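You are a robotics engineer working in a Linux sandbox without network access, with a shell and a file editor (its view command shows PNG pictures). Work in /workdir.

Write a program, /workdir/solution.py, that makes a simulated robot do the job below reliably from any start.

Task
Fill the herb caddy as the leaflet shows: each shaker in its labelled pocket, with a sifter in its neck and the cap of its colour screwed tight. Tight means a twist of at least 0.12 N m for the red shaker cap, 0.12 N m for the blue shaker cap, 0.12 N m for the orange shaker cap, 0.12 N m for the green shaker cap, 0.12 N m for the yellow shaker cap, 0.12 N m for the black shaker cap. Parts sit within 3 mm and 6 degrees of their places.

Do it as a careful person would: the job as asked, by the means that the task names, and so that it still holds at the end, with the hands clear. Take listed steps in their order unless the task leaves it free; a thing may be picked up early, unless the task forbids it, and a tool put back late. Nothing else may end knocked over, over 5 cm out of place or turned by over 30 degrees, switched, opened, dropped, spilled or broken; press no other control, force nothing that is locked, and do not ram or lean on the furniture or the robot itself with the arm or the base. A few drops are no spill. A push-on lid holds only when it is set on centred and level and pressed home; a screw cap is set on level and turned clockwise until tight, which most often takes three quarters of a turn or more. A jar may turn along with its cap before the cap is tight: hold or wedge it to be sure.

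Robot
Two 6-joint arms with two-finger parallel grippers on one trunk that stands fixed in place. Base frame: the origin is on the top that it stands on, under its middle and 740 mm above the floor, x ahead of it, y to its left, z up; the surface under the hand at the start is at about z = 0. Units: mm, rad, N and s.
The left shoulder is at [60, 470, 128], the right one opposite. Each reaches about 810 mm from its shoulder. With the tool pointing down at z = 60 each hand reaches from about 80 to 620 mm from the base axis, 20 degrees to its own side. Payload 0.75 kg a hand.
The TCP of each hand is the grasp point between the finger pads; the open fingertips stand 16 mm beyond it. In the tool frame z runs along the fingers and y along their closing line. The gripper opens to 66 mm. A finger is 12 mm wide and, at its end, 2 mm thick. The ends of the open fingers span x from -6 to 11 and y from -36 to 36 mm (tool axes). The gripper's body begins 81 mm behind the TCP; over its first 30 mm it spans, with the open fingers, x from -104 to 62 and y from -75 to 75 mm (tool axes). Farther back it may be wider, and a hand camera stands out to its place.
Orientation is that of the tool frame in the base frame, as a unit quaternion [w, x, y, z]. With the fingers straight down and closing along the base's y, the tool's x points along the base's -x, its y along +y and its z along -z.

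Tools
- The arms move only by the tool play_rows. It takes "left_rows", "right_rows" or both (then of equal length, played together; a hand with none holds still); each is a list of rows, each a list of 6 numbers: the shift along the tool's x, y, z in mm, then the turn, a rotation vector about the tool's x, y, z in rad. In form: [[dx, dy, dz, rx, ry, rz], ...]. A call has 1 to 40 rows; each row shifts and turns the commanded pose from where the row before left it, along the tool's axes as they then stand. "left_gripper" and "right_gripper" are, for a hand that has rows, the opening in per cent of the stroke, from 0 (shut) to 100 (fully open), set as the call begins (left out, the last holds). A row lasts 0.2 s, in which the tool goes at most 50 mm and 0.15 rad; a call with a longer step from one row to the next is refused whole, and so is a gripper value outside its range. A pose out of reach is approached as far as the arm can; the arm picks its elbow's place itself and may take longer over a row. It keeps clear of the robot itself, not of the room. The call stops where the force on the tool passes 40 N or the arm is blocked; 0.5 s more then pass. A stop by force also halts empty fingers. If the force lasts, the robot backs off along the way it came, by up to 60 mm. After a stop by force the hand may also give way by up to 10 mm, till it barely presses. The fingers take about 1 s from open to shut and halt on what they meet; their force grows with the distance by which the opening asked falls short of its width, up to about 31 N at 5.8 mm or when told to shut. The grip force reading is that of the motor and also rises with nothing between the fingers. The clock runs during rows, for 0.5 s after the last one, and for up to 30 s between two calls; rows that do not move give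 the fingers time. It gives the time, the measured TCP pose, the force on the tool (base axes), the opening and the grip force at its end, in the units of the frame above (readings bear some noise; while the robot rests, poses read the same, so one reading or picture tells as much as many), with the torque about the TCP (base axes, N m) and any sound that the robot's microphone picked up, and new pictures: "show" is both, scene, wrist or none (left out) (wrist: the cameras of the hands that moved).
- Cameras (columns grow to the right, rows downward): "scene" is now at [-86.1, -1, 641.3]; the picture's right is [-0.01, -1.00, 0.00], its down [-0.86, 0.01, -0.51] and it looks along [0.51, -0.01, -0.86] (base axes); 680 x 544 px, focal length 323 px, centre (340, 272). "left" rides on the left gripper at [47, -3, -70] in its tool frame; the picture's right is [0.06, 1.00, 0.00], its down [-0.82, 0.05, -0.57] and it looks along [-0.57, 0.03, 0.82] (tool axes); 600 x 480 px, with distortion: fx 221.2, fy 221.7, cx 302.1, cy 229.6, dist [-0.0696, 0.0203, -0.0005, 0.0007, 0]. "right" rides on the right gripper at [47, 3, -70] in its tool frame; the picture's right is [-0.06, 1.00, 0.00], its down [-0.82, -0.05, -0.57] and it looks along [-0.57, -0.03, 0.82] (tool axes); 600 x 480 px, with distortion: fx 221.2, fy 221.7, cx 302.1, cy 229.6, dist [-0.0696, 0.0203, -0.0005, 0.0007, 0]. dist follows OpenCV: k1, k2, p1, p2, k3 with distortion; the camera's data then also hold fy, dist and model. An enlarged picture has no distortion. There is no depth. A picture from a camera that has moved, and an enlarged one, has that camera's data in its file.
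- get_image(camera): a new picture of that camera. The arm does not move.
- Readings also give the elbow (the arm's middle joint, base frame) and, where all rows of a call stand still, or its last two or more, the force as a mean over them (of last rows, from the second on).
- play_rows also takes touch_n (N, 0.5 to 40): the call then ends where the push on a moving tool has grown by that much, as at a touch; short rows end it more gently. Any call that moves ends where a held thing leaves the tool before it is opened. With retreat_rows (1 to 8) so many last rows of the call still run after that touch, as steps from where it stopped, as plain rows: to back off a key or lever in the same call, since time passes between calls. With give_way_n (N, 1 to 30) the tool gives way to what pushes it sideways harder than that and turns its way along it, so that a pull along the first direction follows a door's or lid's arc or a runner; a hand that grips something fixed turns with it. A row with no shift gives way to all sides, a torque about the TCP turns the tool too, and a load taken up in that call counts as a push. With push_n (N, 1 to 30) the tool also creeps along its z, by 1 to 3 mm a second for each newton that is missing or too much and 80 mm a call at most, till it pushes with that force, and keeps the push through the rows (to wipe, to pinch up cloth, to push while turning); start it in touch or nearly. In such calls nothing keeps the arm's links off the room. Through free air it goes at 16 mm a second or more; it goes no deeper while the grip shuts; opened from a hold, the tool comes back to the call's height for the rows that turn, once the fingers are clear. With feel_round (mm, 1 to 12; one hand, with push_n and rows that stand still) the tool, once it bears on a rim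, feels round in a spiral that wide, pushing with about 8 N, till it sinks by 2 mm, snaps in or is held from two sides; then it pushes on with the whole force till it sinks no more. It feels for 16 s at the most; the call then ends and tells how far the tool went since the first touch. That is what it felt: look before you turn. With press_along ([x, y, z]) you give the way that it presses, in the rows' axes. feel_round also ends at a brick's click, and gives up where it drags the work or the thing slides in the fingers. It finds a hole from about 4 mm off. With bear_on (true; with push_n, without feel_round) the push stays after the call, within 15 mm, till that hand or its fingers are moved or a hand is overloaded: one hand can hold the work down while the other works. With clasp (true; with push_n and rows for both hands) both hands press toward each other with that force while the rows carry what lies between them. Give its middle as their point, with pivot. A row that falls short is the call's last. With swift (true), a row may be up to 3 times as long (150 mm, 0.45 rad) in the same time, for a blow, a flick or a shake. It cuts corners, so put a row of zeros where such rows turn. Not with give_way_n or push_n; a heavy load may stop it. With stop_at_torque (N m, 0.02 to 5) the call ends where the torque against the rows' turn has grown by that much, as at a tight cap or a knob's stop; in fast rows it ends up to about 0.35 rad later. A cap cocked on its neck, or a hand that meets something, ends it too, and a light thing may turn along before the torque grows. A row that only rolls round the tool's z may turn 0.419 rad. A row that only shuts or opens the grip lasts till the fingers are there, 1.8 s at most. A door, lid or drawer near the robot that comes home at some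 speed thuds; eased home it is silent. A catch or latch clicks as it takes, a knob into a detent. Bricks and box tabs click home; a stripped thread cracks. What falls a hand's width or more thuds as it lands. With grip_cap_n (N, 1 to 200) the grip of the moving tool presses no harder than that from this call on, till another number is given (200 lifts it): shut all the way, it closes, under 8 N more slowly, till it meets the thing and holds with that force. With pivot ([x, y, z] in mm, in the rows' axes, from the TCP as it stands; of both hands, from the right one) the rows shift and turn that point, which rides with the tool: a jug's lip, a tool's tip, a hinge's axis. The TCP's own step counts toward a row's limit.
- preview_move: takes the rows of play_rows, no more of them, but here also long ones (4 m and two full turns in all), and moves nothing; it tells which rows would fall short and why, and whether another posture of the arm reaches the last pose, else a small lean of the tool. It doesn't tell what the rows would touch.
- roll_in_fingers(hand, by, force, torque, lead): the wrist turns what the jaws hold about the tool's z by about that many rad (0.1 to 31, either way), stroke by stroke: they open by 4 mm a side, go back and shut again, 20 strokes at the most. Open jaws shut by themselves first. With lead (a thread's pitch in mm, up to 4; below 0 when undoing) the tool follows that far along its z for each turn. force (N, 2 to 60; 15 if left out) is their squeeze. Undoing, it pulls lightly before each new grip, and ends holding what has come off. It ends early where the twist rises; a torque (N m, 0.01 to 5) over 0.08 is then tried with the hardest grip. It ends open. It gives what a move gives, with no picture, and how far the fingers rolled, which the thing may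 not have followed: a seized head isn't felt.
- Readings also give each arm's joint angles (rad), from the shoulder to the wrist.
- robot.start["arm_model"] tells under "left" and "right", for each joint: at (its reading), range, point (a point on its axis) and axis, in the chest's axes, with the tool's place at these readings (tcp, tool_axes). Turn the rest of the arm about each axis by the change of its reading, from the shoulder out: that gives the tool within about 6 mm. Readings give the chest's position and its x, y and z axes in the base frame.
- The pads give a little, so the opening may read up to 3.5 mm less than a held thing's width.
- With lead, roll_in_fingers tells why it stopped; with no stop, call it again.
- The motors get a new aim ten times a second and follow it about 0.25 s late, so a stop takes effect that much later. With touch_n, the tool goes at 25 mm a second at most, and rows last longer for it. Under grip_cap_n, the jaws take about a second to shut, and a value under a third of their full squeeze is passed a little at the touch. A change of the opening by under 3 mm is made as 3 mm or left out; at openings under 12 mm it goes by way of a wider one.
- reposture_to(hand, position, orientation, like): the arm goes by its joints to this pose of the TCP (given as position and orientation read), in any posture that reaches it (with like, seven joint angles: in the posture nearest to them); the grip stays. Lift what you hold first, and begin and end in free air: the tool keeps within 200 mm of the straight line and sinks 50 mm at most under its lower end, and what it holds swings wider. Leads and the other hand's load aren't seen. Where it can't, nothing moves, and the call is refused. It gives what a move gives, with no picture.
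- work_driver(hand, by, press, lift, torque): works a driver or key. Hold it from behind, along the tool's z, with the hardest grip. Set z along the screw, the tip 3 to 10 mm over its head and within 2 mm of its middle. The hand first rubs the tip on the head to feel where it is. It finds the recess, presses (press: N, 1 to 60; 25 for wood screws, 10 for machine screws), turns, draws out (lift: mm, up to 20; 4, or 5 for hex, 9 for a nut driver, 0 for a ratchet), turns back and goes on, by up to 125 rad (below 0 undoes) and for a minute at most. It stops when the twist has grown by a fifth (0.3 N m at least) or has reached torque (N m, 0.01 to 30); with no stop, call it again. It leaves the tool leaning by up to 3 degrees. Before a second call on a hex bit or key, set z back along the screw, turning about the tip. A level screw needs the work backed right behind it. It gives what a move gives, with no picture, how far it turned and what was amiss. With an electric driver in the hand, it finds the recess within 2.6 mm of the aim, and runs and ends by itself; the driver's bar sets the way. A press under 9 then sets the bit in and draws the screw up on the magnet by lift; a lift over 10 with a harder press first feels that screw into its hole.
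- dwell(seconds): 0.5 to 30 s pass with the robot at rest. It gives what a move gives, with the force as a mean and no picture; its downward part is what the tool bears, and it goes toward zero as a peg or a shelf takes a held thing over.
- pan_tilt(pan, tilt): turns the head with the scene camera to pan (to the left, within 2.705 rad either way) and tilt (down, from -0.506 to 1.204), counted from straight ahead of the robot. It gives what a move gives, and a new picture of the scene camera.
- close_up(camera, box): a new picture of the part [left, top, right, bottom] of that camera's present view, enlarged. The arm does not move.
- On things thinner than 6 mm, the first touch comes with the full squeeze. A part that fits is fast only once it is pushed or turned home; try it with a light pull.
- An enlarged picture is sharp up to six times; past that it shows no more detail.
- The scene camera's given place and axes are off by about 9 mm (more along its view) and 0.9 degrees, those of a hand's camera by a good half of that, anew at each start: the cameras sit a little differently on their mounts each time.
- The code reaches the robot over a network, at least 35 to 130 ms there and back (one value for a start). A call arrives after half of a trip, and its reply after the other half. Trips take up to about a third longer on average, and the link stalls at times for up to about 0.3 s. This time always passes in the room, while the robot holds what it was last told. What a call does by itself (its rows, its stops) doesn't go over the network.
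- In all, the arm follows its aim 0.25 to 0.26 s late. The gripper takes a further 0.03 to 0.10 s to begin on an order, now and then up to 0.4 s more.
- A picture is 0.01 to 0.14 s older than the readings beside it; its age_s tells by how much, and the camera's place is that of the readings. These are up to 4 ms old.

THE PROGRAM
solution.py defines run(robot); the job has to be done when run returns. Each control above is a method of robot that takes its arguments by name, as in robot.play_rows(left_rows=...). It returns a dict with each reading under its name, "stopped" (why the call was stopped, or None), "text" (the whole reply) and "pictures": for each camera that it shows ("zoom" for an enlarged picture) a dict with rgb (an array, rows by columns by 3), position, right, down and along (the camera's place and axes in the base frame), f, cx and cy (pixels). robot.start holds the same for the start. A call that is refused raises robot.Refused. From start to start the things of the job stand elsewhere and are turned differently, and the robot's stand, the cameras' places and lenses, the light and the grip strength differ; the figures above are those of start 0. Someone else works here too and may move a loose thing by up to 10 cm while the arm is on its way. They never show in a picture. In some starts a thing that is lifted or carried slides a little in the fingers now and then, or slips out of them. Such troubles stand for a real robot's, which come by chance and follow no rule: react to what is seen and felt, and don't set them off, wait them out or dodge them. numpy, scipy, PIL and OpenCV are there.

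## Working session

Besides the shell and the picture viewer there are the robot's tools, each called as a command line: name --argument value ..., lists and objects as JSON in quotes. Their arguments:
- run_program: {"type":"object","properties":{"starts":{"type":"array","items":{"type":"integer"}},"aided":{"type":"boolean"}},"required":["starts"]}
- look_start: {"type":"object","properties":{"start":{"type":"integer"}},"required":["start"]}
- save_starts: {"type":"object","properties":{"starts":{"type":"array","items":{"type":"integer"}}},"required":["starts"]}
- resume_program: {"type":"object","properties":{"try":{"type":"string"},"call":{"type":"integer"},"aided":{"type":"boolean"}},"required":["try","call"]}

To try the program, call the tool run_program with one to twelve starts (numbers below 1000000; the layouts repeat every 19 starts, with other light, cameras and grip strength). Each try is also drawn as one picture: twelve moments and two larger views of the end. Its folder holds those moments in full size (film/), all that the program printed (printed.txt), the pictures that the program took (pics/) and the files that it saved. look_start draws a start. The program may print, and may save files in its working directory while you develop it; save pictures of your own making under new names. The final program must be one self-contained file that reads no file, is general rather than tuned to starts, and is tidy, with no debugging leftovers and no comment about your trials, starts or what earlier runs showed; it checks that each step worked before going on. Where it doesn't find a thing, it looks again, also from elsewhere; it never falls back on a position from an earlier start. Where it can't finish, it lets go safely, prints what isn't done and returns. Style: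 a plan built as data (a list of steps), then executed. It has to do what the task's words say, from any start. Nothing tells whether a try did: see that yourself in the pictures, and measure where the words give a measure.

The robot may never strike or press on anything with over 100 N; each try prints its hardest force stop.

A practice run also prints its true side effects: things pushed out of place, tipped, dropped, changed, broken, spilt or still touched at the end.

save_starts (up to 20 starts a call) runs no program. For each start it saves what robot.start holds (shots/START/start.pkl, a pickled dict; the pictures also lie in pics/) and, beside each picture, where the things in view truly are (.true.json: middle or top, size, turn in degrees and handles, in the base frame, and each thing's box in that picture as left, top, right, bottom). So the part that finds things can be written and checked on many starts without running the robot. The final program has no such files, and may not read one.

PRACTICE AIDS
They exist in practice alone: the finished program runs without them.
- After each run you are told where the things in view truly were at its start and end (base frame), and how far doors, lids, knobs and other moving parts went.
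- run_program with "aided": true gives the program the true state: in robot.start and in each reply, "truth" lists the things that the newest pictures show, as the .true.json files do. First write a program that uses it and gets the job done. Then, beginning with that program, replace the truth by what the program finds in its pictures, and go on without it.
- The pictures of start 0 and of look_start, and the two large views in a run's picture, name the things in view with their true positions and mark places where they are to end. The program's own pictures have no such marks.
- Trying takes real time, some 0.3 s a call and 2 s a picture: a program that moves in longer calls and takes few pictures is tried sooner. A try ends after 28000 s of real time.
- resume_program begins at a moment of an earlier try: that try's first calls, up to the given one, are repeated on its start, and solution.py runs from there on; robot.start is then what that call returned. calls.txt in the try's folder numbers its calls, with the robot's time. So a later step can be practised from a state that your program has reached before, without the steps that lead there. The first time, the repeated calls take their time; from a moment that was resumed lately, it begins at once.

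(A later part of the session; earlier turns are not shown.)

run_program --starts '[512,513,514,515,516,517,518,519,520,521,522,523]'

```text
start 512: the program ran to its end; ended at 1389 s after 953 calls; force stops 0; side effects: none; picture: runs/076_start512/film.png
truly, at the start (base frame, mm): bamboo herb caddy middle [291.0, 53.0, 17.0], turned -177.0 degrees; garlic shaker middle [400.0, 363.0, 41.0], turned -95.0 degrees; white sifter middle [254.0, 362.0, 11.0], turned -90.0 degrees; oregano shaker middle [400.0, 291.0, 41.0], turned -86.0 degrees; white sifter middle [254.0, 290.0, 11.0], turned -90.0 degrees; salt shaker middle [400.0, 219.0, 41.0], turned -82.0 degrees; white sifter middle [254.0, 218.0, 11.0], turned -90.0 degrees; chilli shaker middle [394.0, -178.0, 41.0], turned -95.0 degrees; white sifter middle [248.0, -178.0, 11.0], turned -90.0 degrees; pepper shaker middle [394.0, -250.0, 41.0], turned -86.0 degrees; white sifter middle [156.0, -257.0, 7.0], turned -126.0 degrees; seasoning shaker middle [394.0, -322.0, 41.0], turned -82.0 degrees; white sifter middle [217.0, -308.0, 11.0], turned 16.0 degrees; red shaker cap middle [327.0, 362.0, 15.0], turned -90.0 degrees; blue shaker cap middle [327.0, 290.0, 15.0], turned -90.0 degrees; orange shaker cap middle [327.0, 218.0, 15.0], turned -90.0 degrees
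truly, at the end (base frame, mm): bamboo herb caddy middle [287.0, 63.0, 17.0], turned -178.0 degrees; garlic shaker middle [361.0, 97.0, 49.0], turned 2.0 degrees; oregano shaker middle [364.0, 16.0, 49.0], turned 2.0 degrees; salt shaker middle [209.0, 93.0, 49.0], turned 93.0 degrees; chilli shaker middle [288.0, 13.0, 49.0], turned -177.0 degrees; pepper shaker middle [285.0, 95.0, 49.0], turned 2.0 degrees; seasoning shaker middle [213.0, 10.0, 49.0], turned 2.0 degrees; red shaker cap middle [288.0, 13.0, 86.0], turned -102.0 degrees; blue shaker cap middle [209.0, 93.0, 86.0], turned -176.0 degrees; orange shaker cap middle [213.0, 10.0, 86.0], turned -143.0 degrees; green shaker cap middle [364.0, 16.0, 86.0], turned -18.0 degrees; yellow shaker cap middle [361.0, 97.0, 86.0], turned -30.0 degrees; black shaker cap middle [285.0, 95.0, 86.0], turned -65.0 degrees; first steel tray middle [326.0, 290.0, 6.0], turned -90.0 degrees; letter r block middle [294.0, 555.0, 13.0], turned -176.0 degrees; second steel tray middle [320.0, -250.0, 6.0], turned -90.0 degrees
The caddy is filled.

start 513: the program ran to its end; ended at 1244 s after 868 calls; force stops 0; side effects: none; picture: runs/076_start513/film.png
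truly, at the start (base frame, mm): bamboo herb caddy middle [306.0, 25.0, 17.0], turned 19.0 degrees; garlic shaker middle [407.0, 371.0, 41.0], turned -95.0 degrees; white sifter middle [261.0, 371.0, 11.0], turned -90.0 degrees; oregano shaker middle [407.0, 299.0, 41.0], turned -86.0 degrees; white sifter middle [261.0, 299.0, 11.0], turned -90.0 degrees; salt shaker middle [407.0, 227.0, 41.0], turned -82.0 degrees; white sifter middle [261.0, 227.0, 11.0], turned -90.0 degrees; chilli shaker middle [394.0, -178.0, 41.0], turned -95.0 degrees; white sifter middle [248.0, -178.0, 11.0], turned -90.0 degrees; pepper shaker middle [394.0, -250.0, 41.0], turned -86.0 degrees; white sifter middle [172.0, -294.0, 7.0], turned 154.0 degrees; seasoning shaker middle [394.0, -322.0, 41.0], turned -82.0 degrees; white sifter middle [248.0, -322.0, 11.0], turned -90.0 degrees; red shaker cap middle [334.0, 371.0, 15.0], turned -90.0 degrees; blue shaker cap middle [334.0, 299.0, 15.0], turned -90.0 degrees; orange shaker cap middle [334.0, 227.0, 15.0], turned -90.0 degrees
truly, at the end (base frame, mm): bamboo herb caddy middle [306.0, 25.0, 17.0], turned 19.0 degrees; garlic shaker middle [245.0, -30.0, 49.0], turned -161.0 degrees; oregano shaker middle [218.0, 48.0, 49.0], turned -161.0 degrees; salt shaker middle [388.0, 21.0, 49.0], turned -71.0 degrees; chilli shaker middle [290.0, 72.0, 49.0], turned 19.0 degrees; pepper shaker middle [317.0, -5.0, 49.0], turned -161.0 degrees; white sifter middle [317.0, -5.0, 87.0], turned 104.0 degrees; seasoning shaker middle [361.0, 98.0, 49.0], turned 20.0 degrees; red shaker cap middle [290.0, 72.0, 86.0], turned -92.0 degrees; blue shaker cap middle [388.0, 21.0, 86.0], turned -150.0 degrees; orange shaker cap middle [361.0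, 98.0, 86.0], turned -131.0 degrees; green shaker cap middle [218.0, 48.0, 86.0], turned -78.0 degrees; yellow shaker cap middle [245.0, -30.0, 86.0], turned -79.0 degrees; black shaker cap middle [317.0, -5.0, 86.0], turned -90.0 degrees; first steel tray middle [333.0, 299.0, 6.0], turned -90.0 degrees; letter r block middle [294.0, 555.0, 13.0], turned -176.0 degrees
The caddy is filled.

start 514: the program ran to its end; ended at 1507 s after 1033 calls; force stops 0; side effects: none; picture: runs/076_start514/film.png
truly, at the start (base frame, mm): bamboo herb caddy middle [362.0, 15.0, 17.0], turned -90.0 degrees; garlic shaker middle [400.0, 389.0, 41.0], turned -94.0 degrees; white sifter middle [254.0, 387.0, 11.0], turned -89.0 degrees; oregano shaker middle [400.0, 317.0, 41.0], turned -85.0 degrees; white sifter middle [254.0, 315.0, 11.0], turned -89.0 degrees; salt shaker middle [401.0, 245.0, 41.0], turned -81.0 degrees; white sifter middle [255.0, 243.0, 11.0], turned -89.0 degrees; chilli shaker middle [394.0, -178.0, 41.0], turned -95.0 degrees; white sifter middle [248.0, -178.0, 11.0], turned -90.0 degrees; pepper shaker middle [394.0, -250.0, 41.0], turned -86.0 degrees; white sifter middle [263.0, -292.0, 11.0], turned -21.0 degrees; seasoning shaker middle [394.0, -322.0, 41.0], turned -82.0 degrees; white sifter middle [172.0, -279.0, 7.0], turned -27.0 degrees; red shaker cap middle [327.0, 388.0, 15.0], turned -89.0 degrees; blue shaker cap middle [327.0, 316.0, 15.0], turned -89.0 degrees; orange shaker cap middle [328.0, 244.0, 15.0], turned -89.0 degrees
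truly, at the end (base frame, mm): bamboo herb caddy middle [344.0, 35.0, 17.0], turned -90.0 degrees; garlic shaker middle [312.0, 111.0, 49.0], turned 0.0 degrees; oregano shaker middle [395.0, 111.0, 49.0], turned 90.0 degrees; salt shaker middle [312.0, -42.0, 49.0], turned 0.0 degrees; chilli shaker middle [394.0, 35.0, 49.0], turned -90.0 degrees; pepper shaker middle [312.0, 34.0, 49.0], turned 0.0 degrees; seasoning shaker middle [394.0, -41.0, 49.0], turned 180.0 degrees; red shaker cap middle [394.0, 35.0, 86.0], turned -111.0 degrees; blue shaker cap middle [312.0, -42.0, 86.0], turned -171.0 degrees; orange shaker cap middle [394.0, -41.0, 86.0], turned 180.0 degrees; green shaker cap middle [395.0, 111.0, 86.0], turned -32.0 degrees; yellow shaker cap middle [312.0, 111.0, 86.0], turned -38.0 degrees; black shaker cap middle [312.0, 34.0, 86.0], turned -47.0 degrees; first steel tray middle [326.0, 316.0, 6.0], turned -89.0 degrees; letter r block middle [294.0, 555.0, 13.0], turned -176.0 degrees; second steel tray middle [320.0, -250.0, 6.0], turned -90.0 degrees
The caddy is filled.

start 515: the program ran to its end; ended at 522 s after 222 calls; force stops 5, the hardest at 51 N; side effects: none; picture: runs/076_start515/film.png
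truly, at the start (base frame, mm): bamboo herb caddy middle [330.0, -21.0, 17.0], turned 95.0 degrees; garlic shaker middle [394.0, 333.0, 41.0], turned -91.0 degrees; white sifter middle [248.0, 324.0, 11.0], turned -86.0 degrees; oregano shaker middle [398.0, 261.0, 41.0], turned -82.0 degrees; white sifter middle [252.0, 252.0, 11.0], turned -86.0 degrees; salt shaker middle [403.0, 189.0, 41.0], turned -78.0 degrees; white sifter middle [257.0, 181.0, 11.0], turned -86.0 degrees; chilli shaker middle [400.0, -230.0, 41.0], turned -96.0 degrees; white sifter middle [254.0, -229.0, 11.0], turned -91.0 degrees; pepper shaker middle [400.0, -302.0, 41.0], turned -87.0 degrees; white sifter middle [108.0, -336.0, 7.0], turned -40.0 degrees; seasoning shaker middle [399.0, -374.0, 41.0], turned -83.0 degrees; white sifter middle [179.0, -395.0, 7.0], turned -80.0 degrees; red shaker cap middle [321.0, 329.0, 15.0], turned -86.0 degrees; blue shaker cap middle [325.0, 257.0, 15.0], turned -86.0 degrees; orange shaker cap middle [330.0, 185.0, 15.0], turned -86.0 degrees
truly, at the end (base frame, mm): bamboo herb caddy middle [331.0, -21.0, 17.0], turned 95.0 degrees; garlic shaker middle [394.0, 333.0, 41.0], turned -91.0 degrees; white sifter middle [248.0, 324.0, 11.0], turned -86.0 degrees; oregano shaker middle [398.0, 261.0, 41.0], turned -82.0 degrees; white sifter middle [252.0, 252.0, 11.0], turned -86.0 degrees; salt shaker middle [403.0, 189.0, 41.0], turned -78.0 degrees; white sifter middle [257.0, 181.0, 11.0], turned -86.0 degrees; chilli shaker middle [400.0, -230.0, 41.0], turned -96.0 degrees; white sifter middle [254.0, -229.0, 11.0], turned -91.0 degrees; pepper shaker middle [400.0, -302.0, 41.0], turned -87.0 degrees; white sifter middle [108.0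, -336.0, 7.0], turned -40.0 degrees; seasoning shaker middle [213.0, 49.0, 21.0], turned -1.0 degrees; white sifter middle [179.0, -395.0, 7.0], turned -80.0 degrees; red shaker cap middle [321.0, 329.0, 15.0], turned -86.0 degrees; blue shaker cap middle [325.0, 257.0, 15.0], turned -86.0 degrees; orange shaker cap middle [330.0, 185.0, 15.0], turned -86.0 degrees
stand the orange shaker in its pocket: the part has slipped from the fingers
stand the orange shaker in its pocket: the left arm was stopped: stopped in row 6 (left hand): the force on the tool passed its limit at 46 N (the readings are from after the stop); the commanded pose is now the measured one
stand the orange shaker in its pocket: the left arm was stopped: stopped in row 6 (left hand): the force on the tool passed its limit at 51 N (the readings are from after the stop); the commanded pose is now the measured one
stand the orange shaker in its pocket: the left arm was stopped: stopped in row 5 (left hand): the force on the tool passed its limit at 40 N (the readings are from after the stop); the commanded pose is now the measured one
stand the orange shaker in its pocket: the left arm was stopped: stopped in row 6 (left hand): the force on the tool passed its limit at 44 N (the readings are from after the stop); the commanded pose is now the measured one
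stand the orange shaker in its pocket: the left arm was stopped: stopped in row 6 (left hand): the force on the tool passed its limit at 48 N (the readings are from after the stop); the commanded pose is now the measured one
stand the orange shaker in its pocket: something is in the way to the shaker
Not done: stand the orange shaker in its pocket; stand the red shaker in its pocket; stand the green shaker in its pocket; stand the blue shaker in its pocket; stand the black shaker in its pocket; stand the yellow shaker in its pocket; put a sifter in the orange shaker; put a sifter in the red shaker; put a sifter in the green shaker; put a sifter in the blue shaker; put a sifter in the black shaker; put a sifter in the yellow shaker; screw the orange cap tight; screw the red cap tight; screw the green cap tight; screw the blue cap tight; screw the black cap tight; screw the yellow cap tight

start 516: the program ran to its end; ended at 1413 s after 939 calls; force stops 0; side effects: none; picture: runs/076_start516/film.png
truly, at the start (base frame, mm): bamboo herb caddy middle [358.0, -83.0, 17.0], turned 158.0 degrees; garlic shaker middle [456.0, 301.0, 41.0], turned -95.0 degrees; white sifter middle [310.0, 302.0, 11.0], turned -90.0 degrees; oregano shaker middle [456.0, 229.0, 41.0], turned -86.0 degrees; white sifter middle [310.0, 230.0, 11.0], turned -90.0 degrees; salt shaker middle [455.0, 157.0, 41.0], turned -82.0 degrees; white sifter middle [309.0, 158.0, 11.0], turned -90.0 degrees; chilli shaker middle [456.0, -284.0, 41.0], turned -97.0 degrees; white sifter middle [310.0, -280.0, 11.0], turned -92.0 degrees; pepper shaker middle [454.0, -356.0, 41.0], turned -88.0 degrees; white sifter middle [308.0, -352.0, 11.0], turned -92.0 degrees;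 seasoning shaker middle [452.0, -428.0, 41.0], turned -84.0 degrees; white sifter middle [210.0, -376.0, 7.0], turned -145.0 degrees; red shaker cap middle [383.0, 302.0, 15.0], turned -90.0 degrees; blue shaker cap middle [383.0, 230.0, 15.0], turned -90.0 degrees; orange shaker cap middle [382.0, 158.0, 15.0], turned -90.0 degrees
truly, at the end (base frame, mm): bamboo herb caddy middle [359.0, -83.0, 17.0], turned 158.0 degrees; garlic shaker middle [441.0, -82.0, 49.0], turned 158.0 degrees; white sifter middle [442.0, -82.0, 87.0], turned -154.0 degrees; oregano shaker middle [411.0, -158.0, 49.0], turned 159.0 degrees; white sifter middle [370.0, -53.0, 87.0], turned -150.0 degrees; salt shaker middle [301.0, -25.0, 49.0], turned 159.0 degrees; chilli shaker middle [340.0, -128.0, 49.0], turned 158.0 degrees; pepper shaker middle [370.0, -53.0, 49.0], turned 159.0 degrees; seasoning shaker middle [270.0, -101.0, 49.0], turned -23.0 degrees; red shaker cap middle [340.0, -128.0, 86.0], turned -146.0 degrees; blue shaker cap middle [301.0, -25.0, 86.0], turned -137.0 degrees; orange shaker cap middle [270.0, -101.0, 86.0], turned -125.0 degrees; green shaker cap middle [411.0, -158.0, 86.0], turned -101.0 degrees; yellow shaker cap middle [441.0, -82.0, 86.0], turned -87.0 degrees; black shaker cap middle [370.0, -53.0, 86.0], turned -89.0 degrees; letter r block middle [344.0, 455.0, 13.0], turned -176.0 degrees
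stand the green shaker in its pocket: the part has slipped from the fingers
The caddy is filled.

start 517: the program ran to its end; ended at 1447 s after 987 calls; force stops 0; side effects: none; picture: runs/076_start517/film.png
truly, at the start (base frame, mm): bamboo herb caddy middle [327.0, 12.0, 17.0], turned -92.0 degrees; garlic shaker middle [379.0, 395.0, 41.0], turned -89.0 degrees; white sifter middle [234.0, 379.0, 11.0], turned -84.0 degrees; oregano shaker middle [387.0, 323.0, 41.0], turned -80.0 degrees; white sifter middle [242.0, 307.0, 11.0], turned -84.0 degrees; salt shaker middle [395.0, 252.0, 41.0], turned -76.0 degrees; white sifter middle [250.0, 236.0, 11.0], turned -84.0 degrees; chilli shaker middle [402.0, -183.0, 41.0], turned -95.0 degrees; white sifter middle [256.0, -183.0, 11.0], turned -90.0 degrees; pepper shaker middle [402.0, -255.0, 41.0], turned -86.0 degrees; white sifter middle [243.0, -354.0, 11.0], turned 24.0 degrees; seasoning shaker middle [401.0, -327.0, 41.0], turned -82.0 degrees; white sifter middle [89.0, -263.0, 7.0], turned 50.0 degrees; red shaker cap middle [307.0, 387.0, 15.0], turned -84.0 degrees; blue shaker cap middle [315.0, 315.0, 15.0], turned -84.0 degrees; orange shaker cap middle [323.0, 244.0, 15.0], turned -84.0 degrees
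truly, at the end (base frame, mm): bamboo herb caddy middle [327.0, 12.0, 17.0], turned -93.0 degrees; garlic shaker middle [298.0, 89.0, 49.0], turned -2.0 degrees; oregano shaker middle [380.0, 85.0, 49.0], turned 88.0 degrees; salt shaker middle [292.0, -62.0, 49.0], turned -2.0 degrees; chilli shaker middle [377.0, 9.0, 49.0], turned -93.0 degrees; pepper shaker middle [296.0, 14.0, 49.0], turned -93.0 degrees; seasoning shaker middle [374.0, -66.0, 49.0], turned 177.0 degrees; red shaker cap middle [377.0, 9.0, 86.0], turned -166.0 degrees; blue shaker cap middle [292.0, -62.0, 86.0], turned 159.0 degrees; orange shaker cap middle [374.0, -66.0, 86.0], turned -172.0 degrees; green shaker cap middle [380.0, 85.0, 86.0], turned -99.0 degrees; yellow shaker cap middle [298.0, 89.0, 86.0], turned -48.0 degrees; black shaker cap middle [296.0, 14.0, 86.0], turned -90.0 degrees; first steel tray middle [314.0, 315.0, 6.0], turned -84.0 degrees; letter r block middle [294.0, 555.0, 13.0], turned -176.0 degrees; second steel tray middle [328.0, -255.0, 6.0], turned -90.0 degrees
The caddy is filled.

start 518: the program ran to its end; ended at 1470 s after 975 calls; force stops 0; side effects: none; picture: runs/076_start518/film.png
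truly, at the start (base frame, mm): bamboo herb caddy middle [301.0, 33.0, 17.0], turned -64.0 degrees; garlic shaker middle [394.0, 394.0, 41.0], turned -94.0 degrees; white sifter middle [248.0, 391.0, 11.0], turned -89.0 degrees; oregano shaker middle [395.0, 322.0, 41.0], turned -85.0 degrees; white sifter middle [249.0, 319.0, 11.0], turned -89.0 degrees; salt shaker middle [397.0, 250.0, 41.0], turned -81.0 degrees; white sifter middle [251.0, 247.0, 11.0], turned -89.0 degrees; chilli shaker middle [394.0, -178.0, 41.0], turned -95.0 degrees; white sifter middle [248.0, -178.0, 11.0], turned -90.0 degrees; pepper shaker middle [394.0, -250.0, 41.0], turned -86.0 degrees; white sifter middle [180.0, -339.0, 9.0], turned -90.0 degrees; seasoning shaker middle [394.0, -322.0, 41.0], turned -82.0 degrees; white sifter middle [254.0, -285.0, 11.0], turned 100.0 degrees; red shaker cap middle [321.0, 393.0, 15.0], turned -89.0 degrees; blue shaker cap middle [322.0, 321.0, 15.0], turned -89.0 degrees; orange shaker cap middle [324.0, 249.0, 15.0], turned -89.0 degrees
truly, at the end (base frame, mm): bamboo herb caddy middle [295.0, 24.0, 17.0], turned -63.0 degrees; garlic shaker middle [232.0, 77.0, 49.0], turned -153.0 degrees; oregano shaker middle [305.0, 115.0, 49.0], turned -63.0 degrees; salt shaker middle [302.0, -59.0, 49.0], turned -63.0 degrees; chilli shaker middle [339.0, 46.0, 49.0], turned -63.0 degrees; pepper shaker middle [268.0, 9.0, 49.0], turned 27.0 degrees; seasoning shaker middle [375.0, -22.0, 49.0], turned -154.0 degrees; red shaker cap middle [339.0, 46.0, 86.0], turned -127.0 degrees; blue shaker cap middle [302.0, -59.0, 86.0], turned 142.0 degrees; orange shaker cap middle [375.0, -22.0, 86.0], turned 125.0 degrees; green shaker cap middle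 [305.0, 115.0, 86.0], turned -70.0 degrees; yellow shaker cap middle [232.0, 77.0, 86.0], turned 30.0 degrees; black shaker cap middle [268.0, 9.0, 86.0], turned -123.0 degrees; first steel tray middle [321.0, 321.0, 6.0], turned -89.0 degrees; letter r block middle [294.0, 555.0, 13.0], turned -176.0 degrees; second steel tray middle [320.0, -250.0, 6.0], turned -90.0 degrees
stand the yellow shaker in its pocket: the part is not where it was
The caddy is filled.

start 519: the program ran to its end; ended at 1757 s after 1145 calls; force stops 0; side effects: none; picture: runs/076_start519/film.png
truly, at the start (base frame, mm): bamboo herb caddy middle [352.0, -29.0, 17.0], turned 178.0 degrees; garlic shaker middle [431.0, 326.0, 41.0], turned -92.0 degrees; white sifter middle [285.0, 317.0, 11.0], turned -87.0 degrees; oregano shaker middle [435.0, 254.0, 41.0], turned -83.0 degrees; white sifter middle [289.0, 245.0, 11.0], turned -87.0 degrees; salt shaker middle [439.0, 182.0, 41.0], turned -79.0 degrees; white sifter middle [294.0, 173.0, 11.0], turned -87.0 degrees; chilli shaker middle [449.0, -226.0, 41.0], turned -93.0 degrees; white sifter middle [303.0, -231.0, 11.0], turned -88.0 degrees; pepper shaker middle [452.0, -298.0, 41.0], turned -84.0 degrees; white sifter middle [306.0, -303.0, 11.0], turned -88.0 degrees; seasoning shaker middle [454.0, -370.0, 41.0], turned -80.0 degrees; white sifter middle [288.0, -362.0, 11.0], turned 40.0 degrees; red shaker cap middle [358.0, 321.0, 15.0], turned -87.0 degrees; blue shaker cap middle [362.0, 250.0, 15.0], turned -87.0 degrees; orange shaker cap middle [366.0, 178.0, 15.0], turned -87.0 degrees
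truly, at the end (base frame, mm): bamboo herb caddy middle [331.0, -64.0, 17.0], turned 178.0 degrees; garlic shaker middle [408.0, -34.0, 49.0], turned 178.0 degrees; white sifter middle [408.0, -33.0, 87.0], turned -165.0 degrees; oregano shaker middle [405.0, -116.0, 49.0], turned 89.0 degrees; white sifter middle [331.0, -32.0, 87.0], turned -136.0 degrees; salt shaker middle [255.0, -30.0, 49.0], turned 178.0 degrees; chilli shaker middle [330.0, -113.0, 49.0], turned 179.0 degrees; pepper shaker middle [331.0, -32.0, 49.0], turned 178.0 degrees; seasoning shaker middle [253.0, -112.0, 49.0], turned -1.0 degrees; red shaker cap middle [330.0, -113.0, 86.0], turned -89.0 degrees; blue shaker cap middle [255.0, -30.0, 86.0], turned 164.0 degrees; orange shaker cap middle [253.0, -112.0, 86.0], turned 140.0 degrees; green shaker cap middle [405.0, -116.0, 86.0], turned -85.0 degrees; yellow shaker cap middle [408.0, -34.0, 86.0], turned -87.0 degrees; black shaker cap middle [331.0, -32.0, 86.0], turned -89.0 degrees; letter r block middle [344.0, 505.0, 13.0], turned -176.0 degrees
stand the green shaker in its pocket: the part is not where it was
stand the green shaker in its pocket: the part has slipped from the fingers
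stand the green shaker in its pocket: the shaker does not sit in its place
The caddy is filled.

start 520: the program ran to its end; ended at 1348 s after 947 calls; force stops 0; side effects: none; picture: runs/076_start520/film.png
truly, at the start (base frame, mm): bamboo herb caddy middle [303.0, 30.0, 17.0], turned 170.0 degrees; garlic shaker middle [387.0, 385.0, 41.0], turned -90.0 degrees; white sifter middle [241.0, 373.0, 11.0], turned -85.0 degrees; oregano shaker middle [393.0, 313.0, 41.0], turned -81.0 degrees; white sifter middle [247.0, 301.0, 11.0], turned -85.0 degrees; salt shaker middle [399.0, 241.0, 41.0], turned -77.0 degrees; white sifter middle [253.0, 229.0, 11.0], turned -85.0 degrees; chilli shaker middle [394.0, -178.0, 41.0], turned -95.0 degrees; white sifter middle [248.0, -178.0, 11.0], turned -90.0 degrees; pepper shaker middle [394.0, -250.0, 41.0], turned -86.0 degrees; white sifter middle [175.0, -257.0, 7.0], turned 8.0 degrees; seasoning shaker middle [394.0, -322.0, 41.0], turned -82.0 degrees; white sifter middle [221.0, -324.0, 11.0], turned -134.0 degrees; red shaker cap middle [314.0, 379.0, 15.0], turned -85.0 degrees; blue shaker cap middle [320.0, 307.0, 15.0], turned -85.0 degrees; orange shaker cap middle [326.0, 235.0, 15.0], turned -85.0 degrees
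truly, at the end (base frame, mm): bamboo herb caddy middle [303.0, 30.0, 17.0], turned 170.0 degrees; garlic shaker middle [383.0, 48.0, 49.0], turned -100.0 degrees; oregano shaker middle [369.0, -32.0, 49.0], turned 169.0 degrees; salt shaker middle [234.0, 75.0, 49.0], turned 169.0 degrees; chilli shaker middle [293.0, -20.0, 49.0], turned 170.0 degrees; pepper shaker middle [309.0, 61.0, 49.0], turned -11.0 degrees; seasoning shaker middle [219.0, -6.0, 49.0], turned -10.0 degrees; red shaker cap middle [293.0, -20.0, 86.0], turned -133.0 degrees; blue shaker cap middle [234.0, 75.0, 86.0], turned -137.0 degrees; orange shaker cap middle [219.0, -6.0, 86.0], turned -159.0 degrees; green shaker cap middle [369.0, -32.0, 86.0], turned -87.0 degrees; yellow shaker cap middle [383.0, 48.0, 86.0], turned -50.0 degrees; black shaker cap middle [309.0, 61.0, 86.0], turned -58.0 degrees; first steel tray middle [319.0, 307.0, 6.0], turned -85.0 degrees; letter r block middle [294.0, 555.0, 13.0], turned -176.0 degrees; second steel tray middle [320.0, -250.0, 6.0], turned -90.0 degrees
stand the blue shaker in its pocket: the shaker has slid down in the fingers
The caddy is filled.

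start 521: the program ran to its end; ended at 1313 s after 884 calls; force stops 0; side effects: none; picture: runs/076_start521/film.png
truly, at the start (base frame, mm): bamboo herb caddy middle [294.0, 54.0, 17.0], turned 86.0 degrees; garlic shaker middle [388.0, 394.0, 41.0], turned -94.0 degrees; white sifter middle [242.0, 392.0, 11.0], turned -89.0 degrees; oregano shaker middle [389.0, 322.0, 41.0], turned -85.0 degrees; white sifter middle [243.0, 320.0, 11.0], turned -89.0 degrees; salt shaker middle [391.0, 250.0, 41.0], turned -81.0 degrees; white sifter middle [245.0, 248.0, 11.0], turned -89.0 degrees; chilli shaker middle [394.0, -178.0, 41.0], turned -95.0 degrees; white sifter middle [248.0, -178.0, 11.0], turned -90.0 degrees; pepper shaker middle [394.0, -250.0, 41.0], turned -86.0 degrees; white sifter middle [163.0, -232.0, 7.0], turned -20.0 degrees; seasoning shaker middle [394.0, -322.0, 41.0], turned -82.0 degrees; white sifter middle [93.0, -306.0, 7.0], turned -126.0 degrees; red shaker cap middle [315.0, 393.0, 15.0], turned -89.0 degrees; blue shaker cap middle [316.0, 321.0, 15.0], turned -89.0 degrees; orange shaker cap middle [318.0, 249.0, 15.0], turned -89.0 degrees
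truly, at the end (base frame, mm): bamboo herb caddy middle [294.0, 54.0, 17.0], turned 86.0 degrees; garlic shaker middle [322.0, -24.0, 49.0], turned 177.0 degrees; oregano shaker middle [239.0, -19.0, 49.0], turned -94.0 degrees; salt shaker middle [330.0, 127.0, 49.0], turned -94.0 degrees; chilli shaker middle [244.0, 57.0, 49.0], turned -93.0 degrees; pepper shaker middle [327.0, 51.0, 49.0], turned 86.0 degrees; seasoning shaker middle [249.0, 133.0, 49.0], turned 86.0 degrees; white sifter middle [322.0, -24.0, 87.0], turned 87.0 degrees; red shaker cap middle [244.0, 57.0, 86.0], turned -108.0 degrees; blue shaker cap middle [330.0, 127.0, 86.0], turned -170.0 degrees; orange shaker cap middle [249.0, 133.0, 86.0], turned -170.0 degrees; green shaker cap middle [239.0, -19.0, 86.0], turned -49.0 degrees; yellow shaker cap middle [322.0, -24.0, 86.0], turned -82.0 degrees; black shaker cap middle [327.0, 51.0, 86.0], turned -58.0 degrees; first steel tray middle [315.0, 321.0, 6.0], turned -89.0 degrees; letter r block middle [294.0, 555.0, 13.0], turned -176.0 degrees
The caddy is filled.

start 522: the program ran to its end; ended at 1376 s after 954 calls; force stops 0; side effects: none; picture: runs/076_start522/film.png
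truly, at the start (base frame, mm): bamboo herb caddy middle [323.0, -7.0, 17.0], turned 180.0 degrees; garlic shaker middle [405.0, 384.0, 41.0], turned -95.0 degrees; white sifter middle [259.0, 385.0, 11.0], turned -90.0 degrees; oregano shaker middle [405.0, 312.0, 41.0], turned -86.0 degrees; white sifter middle [259.0, 313.0, 11.0], turned -90.0 degrees; salt shaker middle [405.0, 240.0, 41.0], turned -82.0 degrees; white sifter middle [259.0, 241.0, 11.0], turned -90.0 degrees; chilli shaker middle [394.0, -178.0, 41.0], turned -95.0 degrees; white sifter middle [248.0, -178.0, 11.0], turned -90.0 degrees; pepper shaker middle [394.0, -250.0, 41.0], turned -86.0 degrees; white sifter middle [255.0, -313.0, 11.0], turned -167.0 degrees; seasoning shaker middle [394.0, -322.0, 41.0], turned -82.0 degrees; white sifter middle [97.0, -298.0, 7.0], turned 28.0 degrees; red shaker cap middle [332.0, 385.0, 15.0], turned -90.0 degrees; blue shaker cap middle [332.0, 313.0, 15.0], turned -90.0 degrees; orange shaker cap middle [332.0, 241.0, 15.0], turned -90.0 degrees
truly, at the end (base frame, mm): bamboo herb caddy middle [313.0, 4.0, 17.0], turned 178.0 degrees; garlic shaker middle [390.0, 34.0, 49.0], turned -2.0 degrees; oregano shaker middle [388.0, -48.0, 49.0], turned 178.0 degrees; salt shaker middle [238.0, 39.0, 49.0], turned 88.0 degrees; chilli shaker middle [311.0, -46.0, 49.0], turned 178.0 degrees; pepper shaker middle [314.0, 36.0, 49.0], turned -2.0 degrees; seasoning shaker middle [235.0, -44.0, 49.0], turned -2.0 degrees; red shaker cap middle [311.0, -46.0, 86.0], turned 133.0 degrees; blue shaker cap middle [238.0, 39.0, 86.0], turned 178.0 degrees; orange shaker cap middle [235.0, -44.0, 86.0], turned -144.0 degrees; green shaker cap middle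 [388.0, -48.0, 86.0], turned -89.0 degrees; yellow shaker cap middle [390.0, 34.0, 86.0], turned -21.0 degrees; black shaker cap middle [314.0, 36.0, 86.0], turned -35.0 degrees; first steel tray middle [331.0, 313.0, 6.0], turned -90.0 degrees; letter r block middle [294.0, 555.0, 13.0], turned -176.0 degrees; second steel tray middle [320.0, -250.0, 6.0], turned -90.0 degrees
The caddy is filled.

start 523: the program ran to its end; ended at 1312 s after 916 calls; force stops 0; side effects: none; picture: runs/076_start523/film.png
truly, at the start (base frame, mm): bamboo herb caddy middle [298.0, 36.0, 17.0], turned -7.0 degrees; garlic shaker middle [395.0, 361.0, 41.0], turned -96.0 degrees; white sifter middle [249.0, 363.0, 11.0], turned -91.0 degrees; oregano shaker middle [393.0, 289.0, 41.0], turned -87.0 degrees; white sifter middle [247.0, 291.0, 11.0], turned -91.0 degrees; salt shaker middle [392.0, 217.0, 41.0], turned -83.0 degrees; white sifter middle [246.0, 219.0, 11.0], turned -91.0 degrees; chilli shaker middle [400.0, -167.0, 41.0], turned -94.0 degrees; white sifter middle [254.0, -170.0, 11.0], turned -89.0 degrees; pepper shaker middle [402.0, -239.0, 41.0], turned -85.0 degrees; white sifter middle [118.0, -243.0, 7.0], turned 15.0 degrees; seasoning shaker middle [403.0, -311.0, 41.0], turned -81.0 degrees; white sifter middle [170.0, -346.0, 7.0], turned 83.0 degrees; red shaker cap middle [322.0, 362.0, 15.0], turned -91.0 degrees; blue shaker cap middle [320.0, 290.0, 15.0], turned -91.0 degrees; orange shaker cap middle [319.0, 218.0, 15.0], turned -91.0 degrees
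truly, at the end (base frame, mm): bamboo herb caddy middle [291.0, 27.0, 17.0], turned -7.0 degrees; garlic shaker middle [212.0, 3.0, 49.0], turned 174.0 degrees; oregano shaker middle [221.0, 85.0, 49.0], turned 173.0 degrees; salt shaker middle [363.0, -13.0, 49.0], turned 83.0 degrees; chilli shaker middle [297.0, 77.0, 49.0], turned -7.0 degrees; white sifter middle [363.0, -13.0, 87.0], turned 166.0 degrees; pepper shaker middle [287.0, -4.0, 49.0], turned 173.0 degrees; white sifter middle [288.0, -4.0, 87.0], turned -153.0 degrees; seasoning shaker middle [372.0, 68.0, 49.0], turned -7.0 degrees; white sifter middle [212.0, 4.0, 87.0], turned -134.0 degrees; red shaker cap middle [297.0, 77.0, 86.0], turned -105.0 degrees; blue shaker cap middle [363.0, -13.0, 86.0], turned 156.0 degrees; orange shaker cap middle [372.0, 68.0, 86.0], turned -127.0 degrees; green shaker cap middle [221.0, 85.0, 86.0], turned -76.0 degrees; yellow shaker cap middle [212.0, 3.0, 86.0], turned -67.0 degrees; black shaker cap middle [287.0, -4.0, 86.0], turned -89.0 degrees
The caddy is filled.
```

View /workdir/runs/076_start515/film.png

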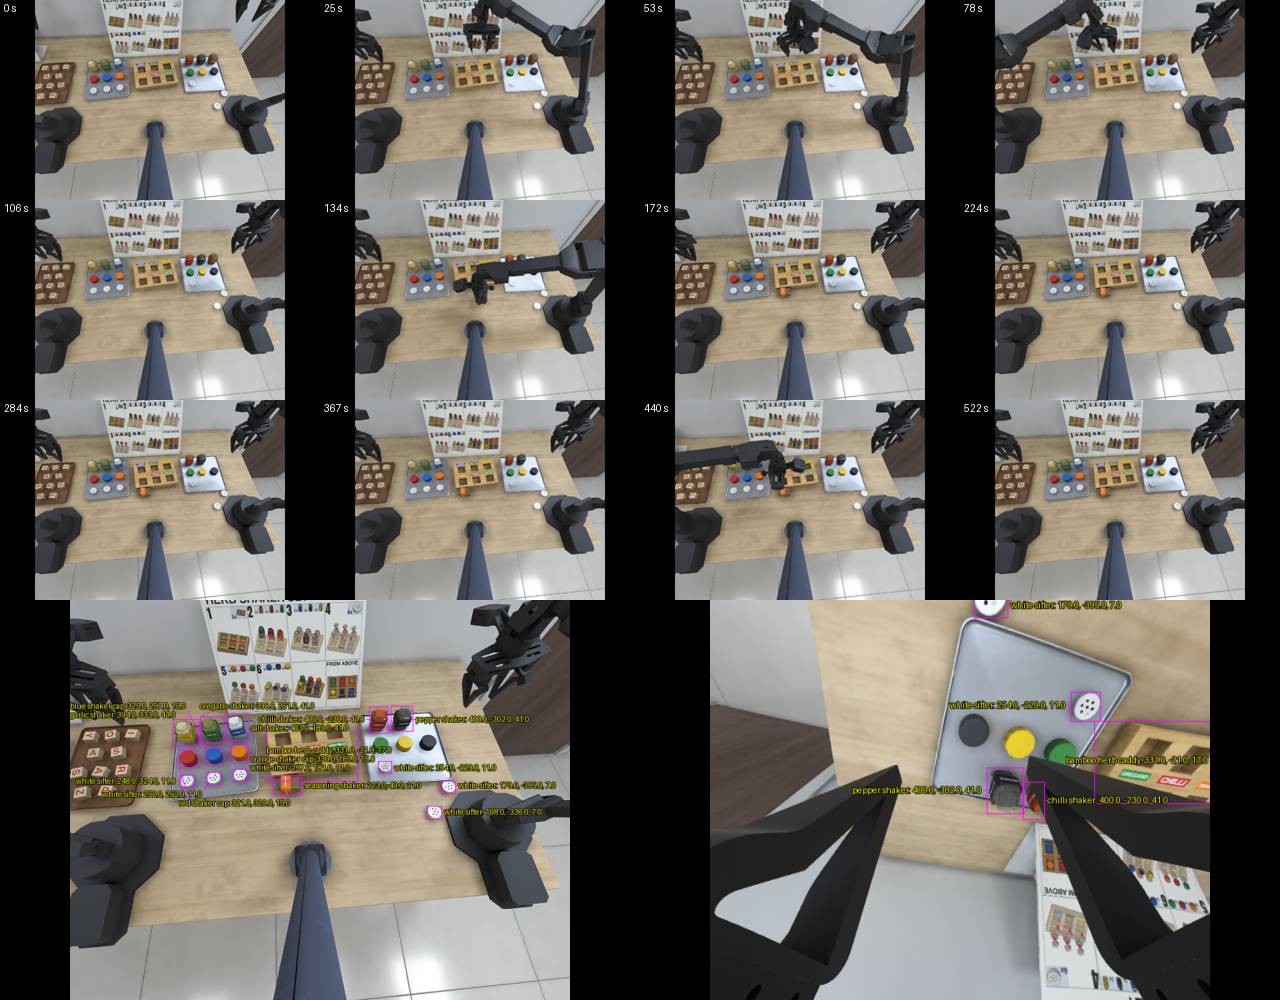

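```bash
cd /workdir; ls runs/076_start515 runs/076_start515/pics | head -150; sed -n 55,222p runs/076_start515/calls.txt | cut -c1-220
```

```text
runs/076_start515:
calls.txt
film
film.png
pics
printed.txt
solution.py

runs/076_start515/pics:
000_left.json
000_left.png
000_right.json
000_right.png
000_scene.json
000_scene.png
006_scene.json
006_scene.png
007_zoom.json
007_zoom.png
008_zoom.json
008_zoom.png
009_zoom.json
009_zoom.png
013_right.json
013_right.png
017_right.json
017_right.png
020_right.json
020_right.png
024_right.json
024_right.png
028_right.json
028_right.png
031_right.json
031_right.png
035_right.json
035_right.png
039_right.json
039_right.png
045_left.json
045_left.png
049_left.json
049_left.png
053_left.json
053_left.png
057_left.json
057_left.png
061_left.json
061_left.png
064_left.json
064_left.png
068_left.json
068_left.png
072_left.json
072_left.png
078_zoom.json
078_zoom.png
081_zoom.json
081_zoom.png
087_zoom.json
087_zoom.png
093_zoom.json
093_zoom.png
105_zoom.json
105_zoom.png
107_zoom.json
107_zoom.png
115_zoom.json
115_zoom.png
127_scene.json
127_scene.png
128_zoom.json
128_zoom.png
129_zoom.json
129_zoom.png
130_zoom.json
130_zoom.png
134_zoom.json
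134_zoom.png
137_zoom.json
137_zoom.png
139_zoom.json
139_zoom.png
150_scene.json
150_scene.png
151_zoom.json
151_zoom.png
152_zoom.json
152_zoom.png
153_zoom.json
153_zoom.png
157_zoom.json
157_zoom.png
160_zoom.json
160_zoom.png
162_zoom.json
162_zoom.png
173_scene.json
173_scene.png
174_zoom.json
174_zoom.png
175_zoom.json
175_zoom.png
176_zoom.json
176_zoom.png
180_zoom.json
180_zoom.png
182_zoom.json
182_zoom.png
185_zoom.json
185_zoom.png
195_scene.json
195_scene.png
196_zoom.json
196_zoom.png
197_zoom.json
197_zoom.png
198_zoom.json
198_zoom.png
202_zoom.json
202_zoom.png
207_zoom.json
207_zoom.png
210_zoom.json
210_zoom.png
212_zoom.json
212_zoom.png
223_scene.json
223_scene.png
224_zoom.json
224_zoom.png
225_zoom.json
225_zoom.png
226_zoom.json
226_zoom.png
230_zoom.json
230_zoom.png
232_zoom.json
232_zoom.png
234_zoom.json
234_zoom.png
245_scene.json
245_scene.png
246_zoom.json
246_zoom.png
247_zoom.json
247_zoom.png
248_zoom.json
248_zoom.png
252_zoom.json
55 93.5 s get_image
56 94.6 s reposture_to
57 97.5 s play_rows
58 97.6 s get_image
59 98.9 s reposture_to
60 106.2 s play_rows
61 107.0 s reposture_to
62 110.7 s play_rows
63 110.8 s close_up
64 112.0 s play_rows
65 112.1 s close_up
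66 114.1 s play_rows
67 115.9 s play_rows
68 117.1 s play_rows
69 118.0 s reposture_to
70 118.1 s close_up
71 120.9 s play_rows
72 124.1 s play_rows
73 127.0 s play_rows
74 128.8 s play_rows
75 128.9 s close_up
76 130.6 s play_rows
77 132.3 s play_rows
78 133.3 s play_rows
79 134.3 s play_rows
80 136.0 s play_rows
81 136.8 s reposture_to
82 141.1 s play_rows
83 141.9 s reposture_to
84 146.6 s play_rows
85 146.7 s close_up
86 147.8 s play_rows
87 148.0 s close_up
88 149.1 s play_rows
89 151.0 s play_rows
90 152.0 s play_rows
91 153.8 s play_rows
92 155.0 s play_rows
93 155.9 s reposture_to
94 156.0 s close_up
95 159.4 s play_rows
96 160.4 s play_rows
97 161.4 s play_rows
98 162.5 s play_rows
99 164.3 s play_rows
100 165.2 s reposture_to
101 166.4 s play_rows
102 167.3 s reposture_to
103 172.0 s play_rows
104 172.1 s get_image
105 172.2 s close_up
106 172.7 s close_up
107 172.9 s close_up
108 192.4 s reposture_to
109 196.1 s play_rows
110 196.2 s close_up
111 204.4 s play_rows
112 204.6 s close_up
113 210.6 s play_rows
114 210.7 s close_up
115 212.7 s play_rows
116 213.7 s play_rows
117 214.5 s play_rows
118 215.6 s play_rows
119 216.4 s play_rows
120 217.3 s reposture_to
121 219.1 s play_rows
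122 220.0 s reposture_to
123 224.0 s play_rows
124 224.2 s get_image
125 224.3 s close_up
126 224.8 s close_up
127 225.0 s close_up
128 244.2 s reposture_to
129 252.1 s play_rows
130 252.3 s close_up
131 259.9 s play_rows
132 260.0 s close_up
133 266.1 s play_rows
134 266.3 s close_up
135 268.2 s play_rows
136 269.2 s play_rows
137 270.0 s play_rows
138 271.1 s play_rows
139 271.9 s play_rows
140 272.8 s reposture_to
141 274.6 s play_rows
142 275.4 s reposture_to
143 283.8 s play_rows
144 283.9 s get_image
145 284.1 s close_up
146 284.6 s close_up
147 284.7 s close_up
148 304.0 s reposture_to
149 307.7 s play_rows
150 307.8 s close_up
151 316.0 s play_rows
152 316.1 s close_up
153 322.0 s play_rows
154 322.1 s close_up
155 323.6 s play_rows
156 324.7 s play_rows
157 325.5 s play_rows
158 326.6 s play_rows
159 327.4 s play_rows
160 328.2 s reposture_to
161 330.1 s play_rows
162 330.9 s reposture_to
163 335.0 s play_rows
164 335.1 s get_image
165 335.3 s close_up
166 335.8 s close_up
167 335.9 s close_up
168 366.8 s reposture_to
169 368.2 s play_rows
170 368.4 s close_up
171 374.3 s reposture_to
172 376.1 s play_rows
173 376.9 s reposture_to
174 384.8 s play_rows
175 384.9 s close_up
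176 392.5 s play_rows
177 392.6 s close_up
178 398.6 s play_rows
179 398.7 s close_up
180 400.7 s play_rows
181 401.8 s play_rows
182 402.6 s play_rows
183 403.6 s play_rows
184 404.5 s play_rows
185 405.4 s reposture_to
186 407.2 s play_rows
187 408.1 s reposture_to
188 416.3 s play_rows
189 416.4 s get_image
190 416.6 s close_up
191 417.1 s close_up
192 417.2 s close_up
193 436.2 s reposture_to
194 439.9 s play_rows
195 440.0 s close_up
196 448.9 s play_rows
197 449.0 s close_up
198 457.3 s play_rows
199 457.4 s close_up
200 459.4 s play_rows
201 460.4 s play_rows
202 461.2 s play_rows
203 462.3 s play_rows
204 463.3 s play_rows
205 464.2 s reposture_to
206 466.0 s play_rows
207 466.9 s reposture_to
208 470.9 s play_rows
209 471.1 s get_image
210 471.2 s close_up
211 471.7 s close_up
212 471.9 s close_up
213 491.0 s reposture_to
214 498.9 s play_rows
215 499.0 s close_up
216 504.6 s play_rows
217 504.7 s close_up
218 510.6 s play_rows
219 510.8 s close_up
220 512.7 s play_rows
221 513.6 s reposture_to
222 522.2 s play_rows
```

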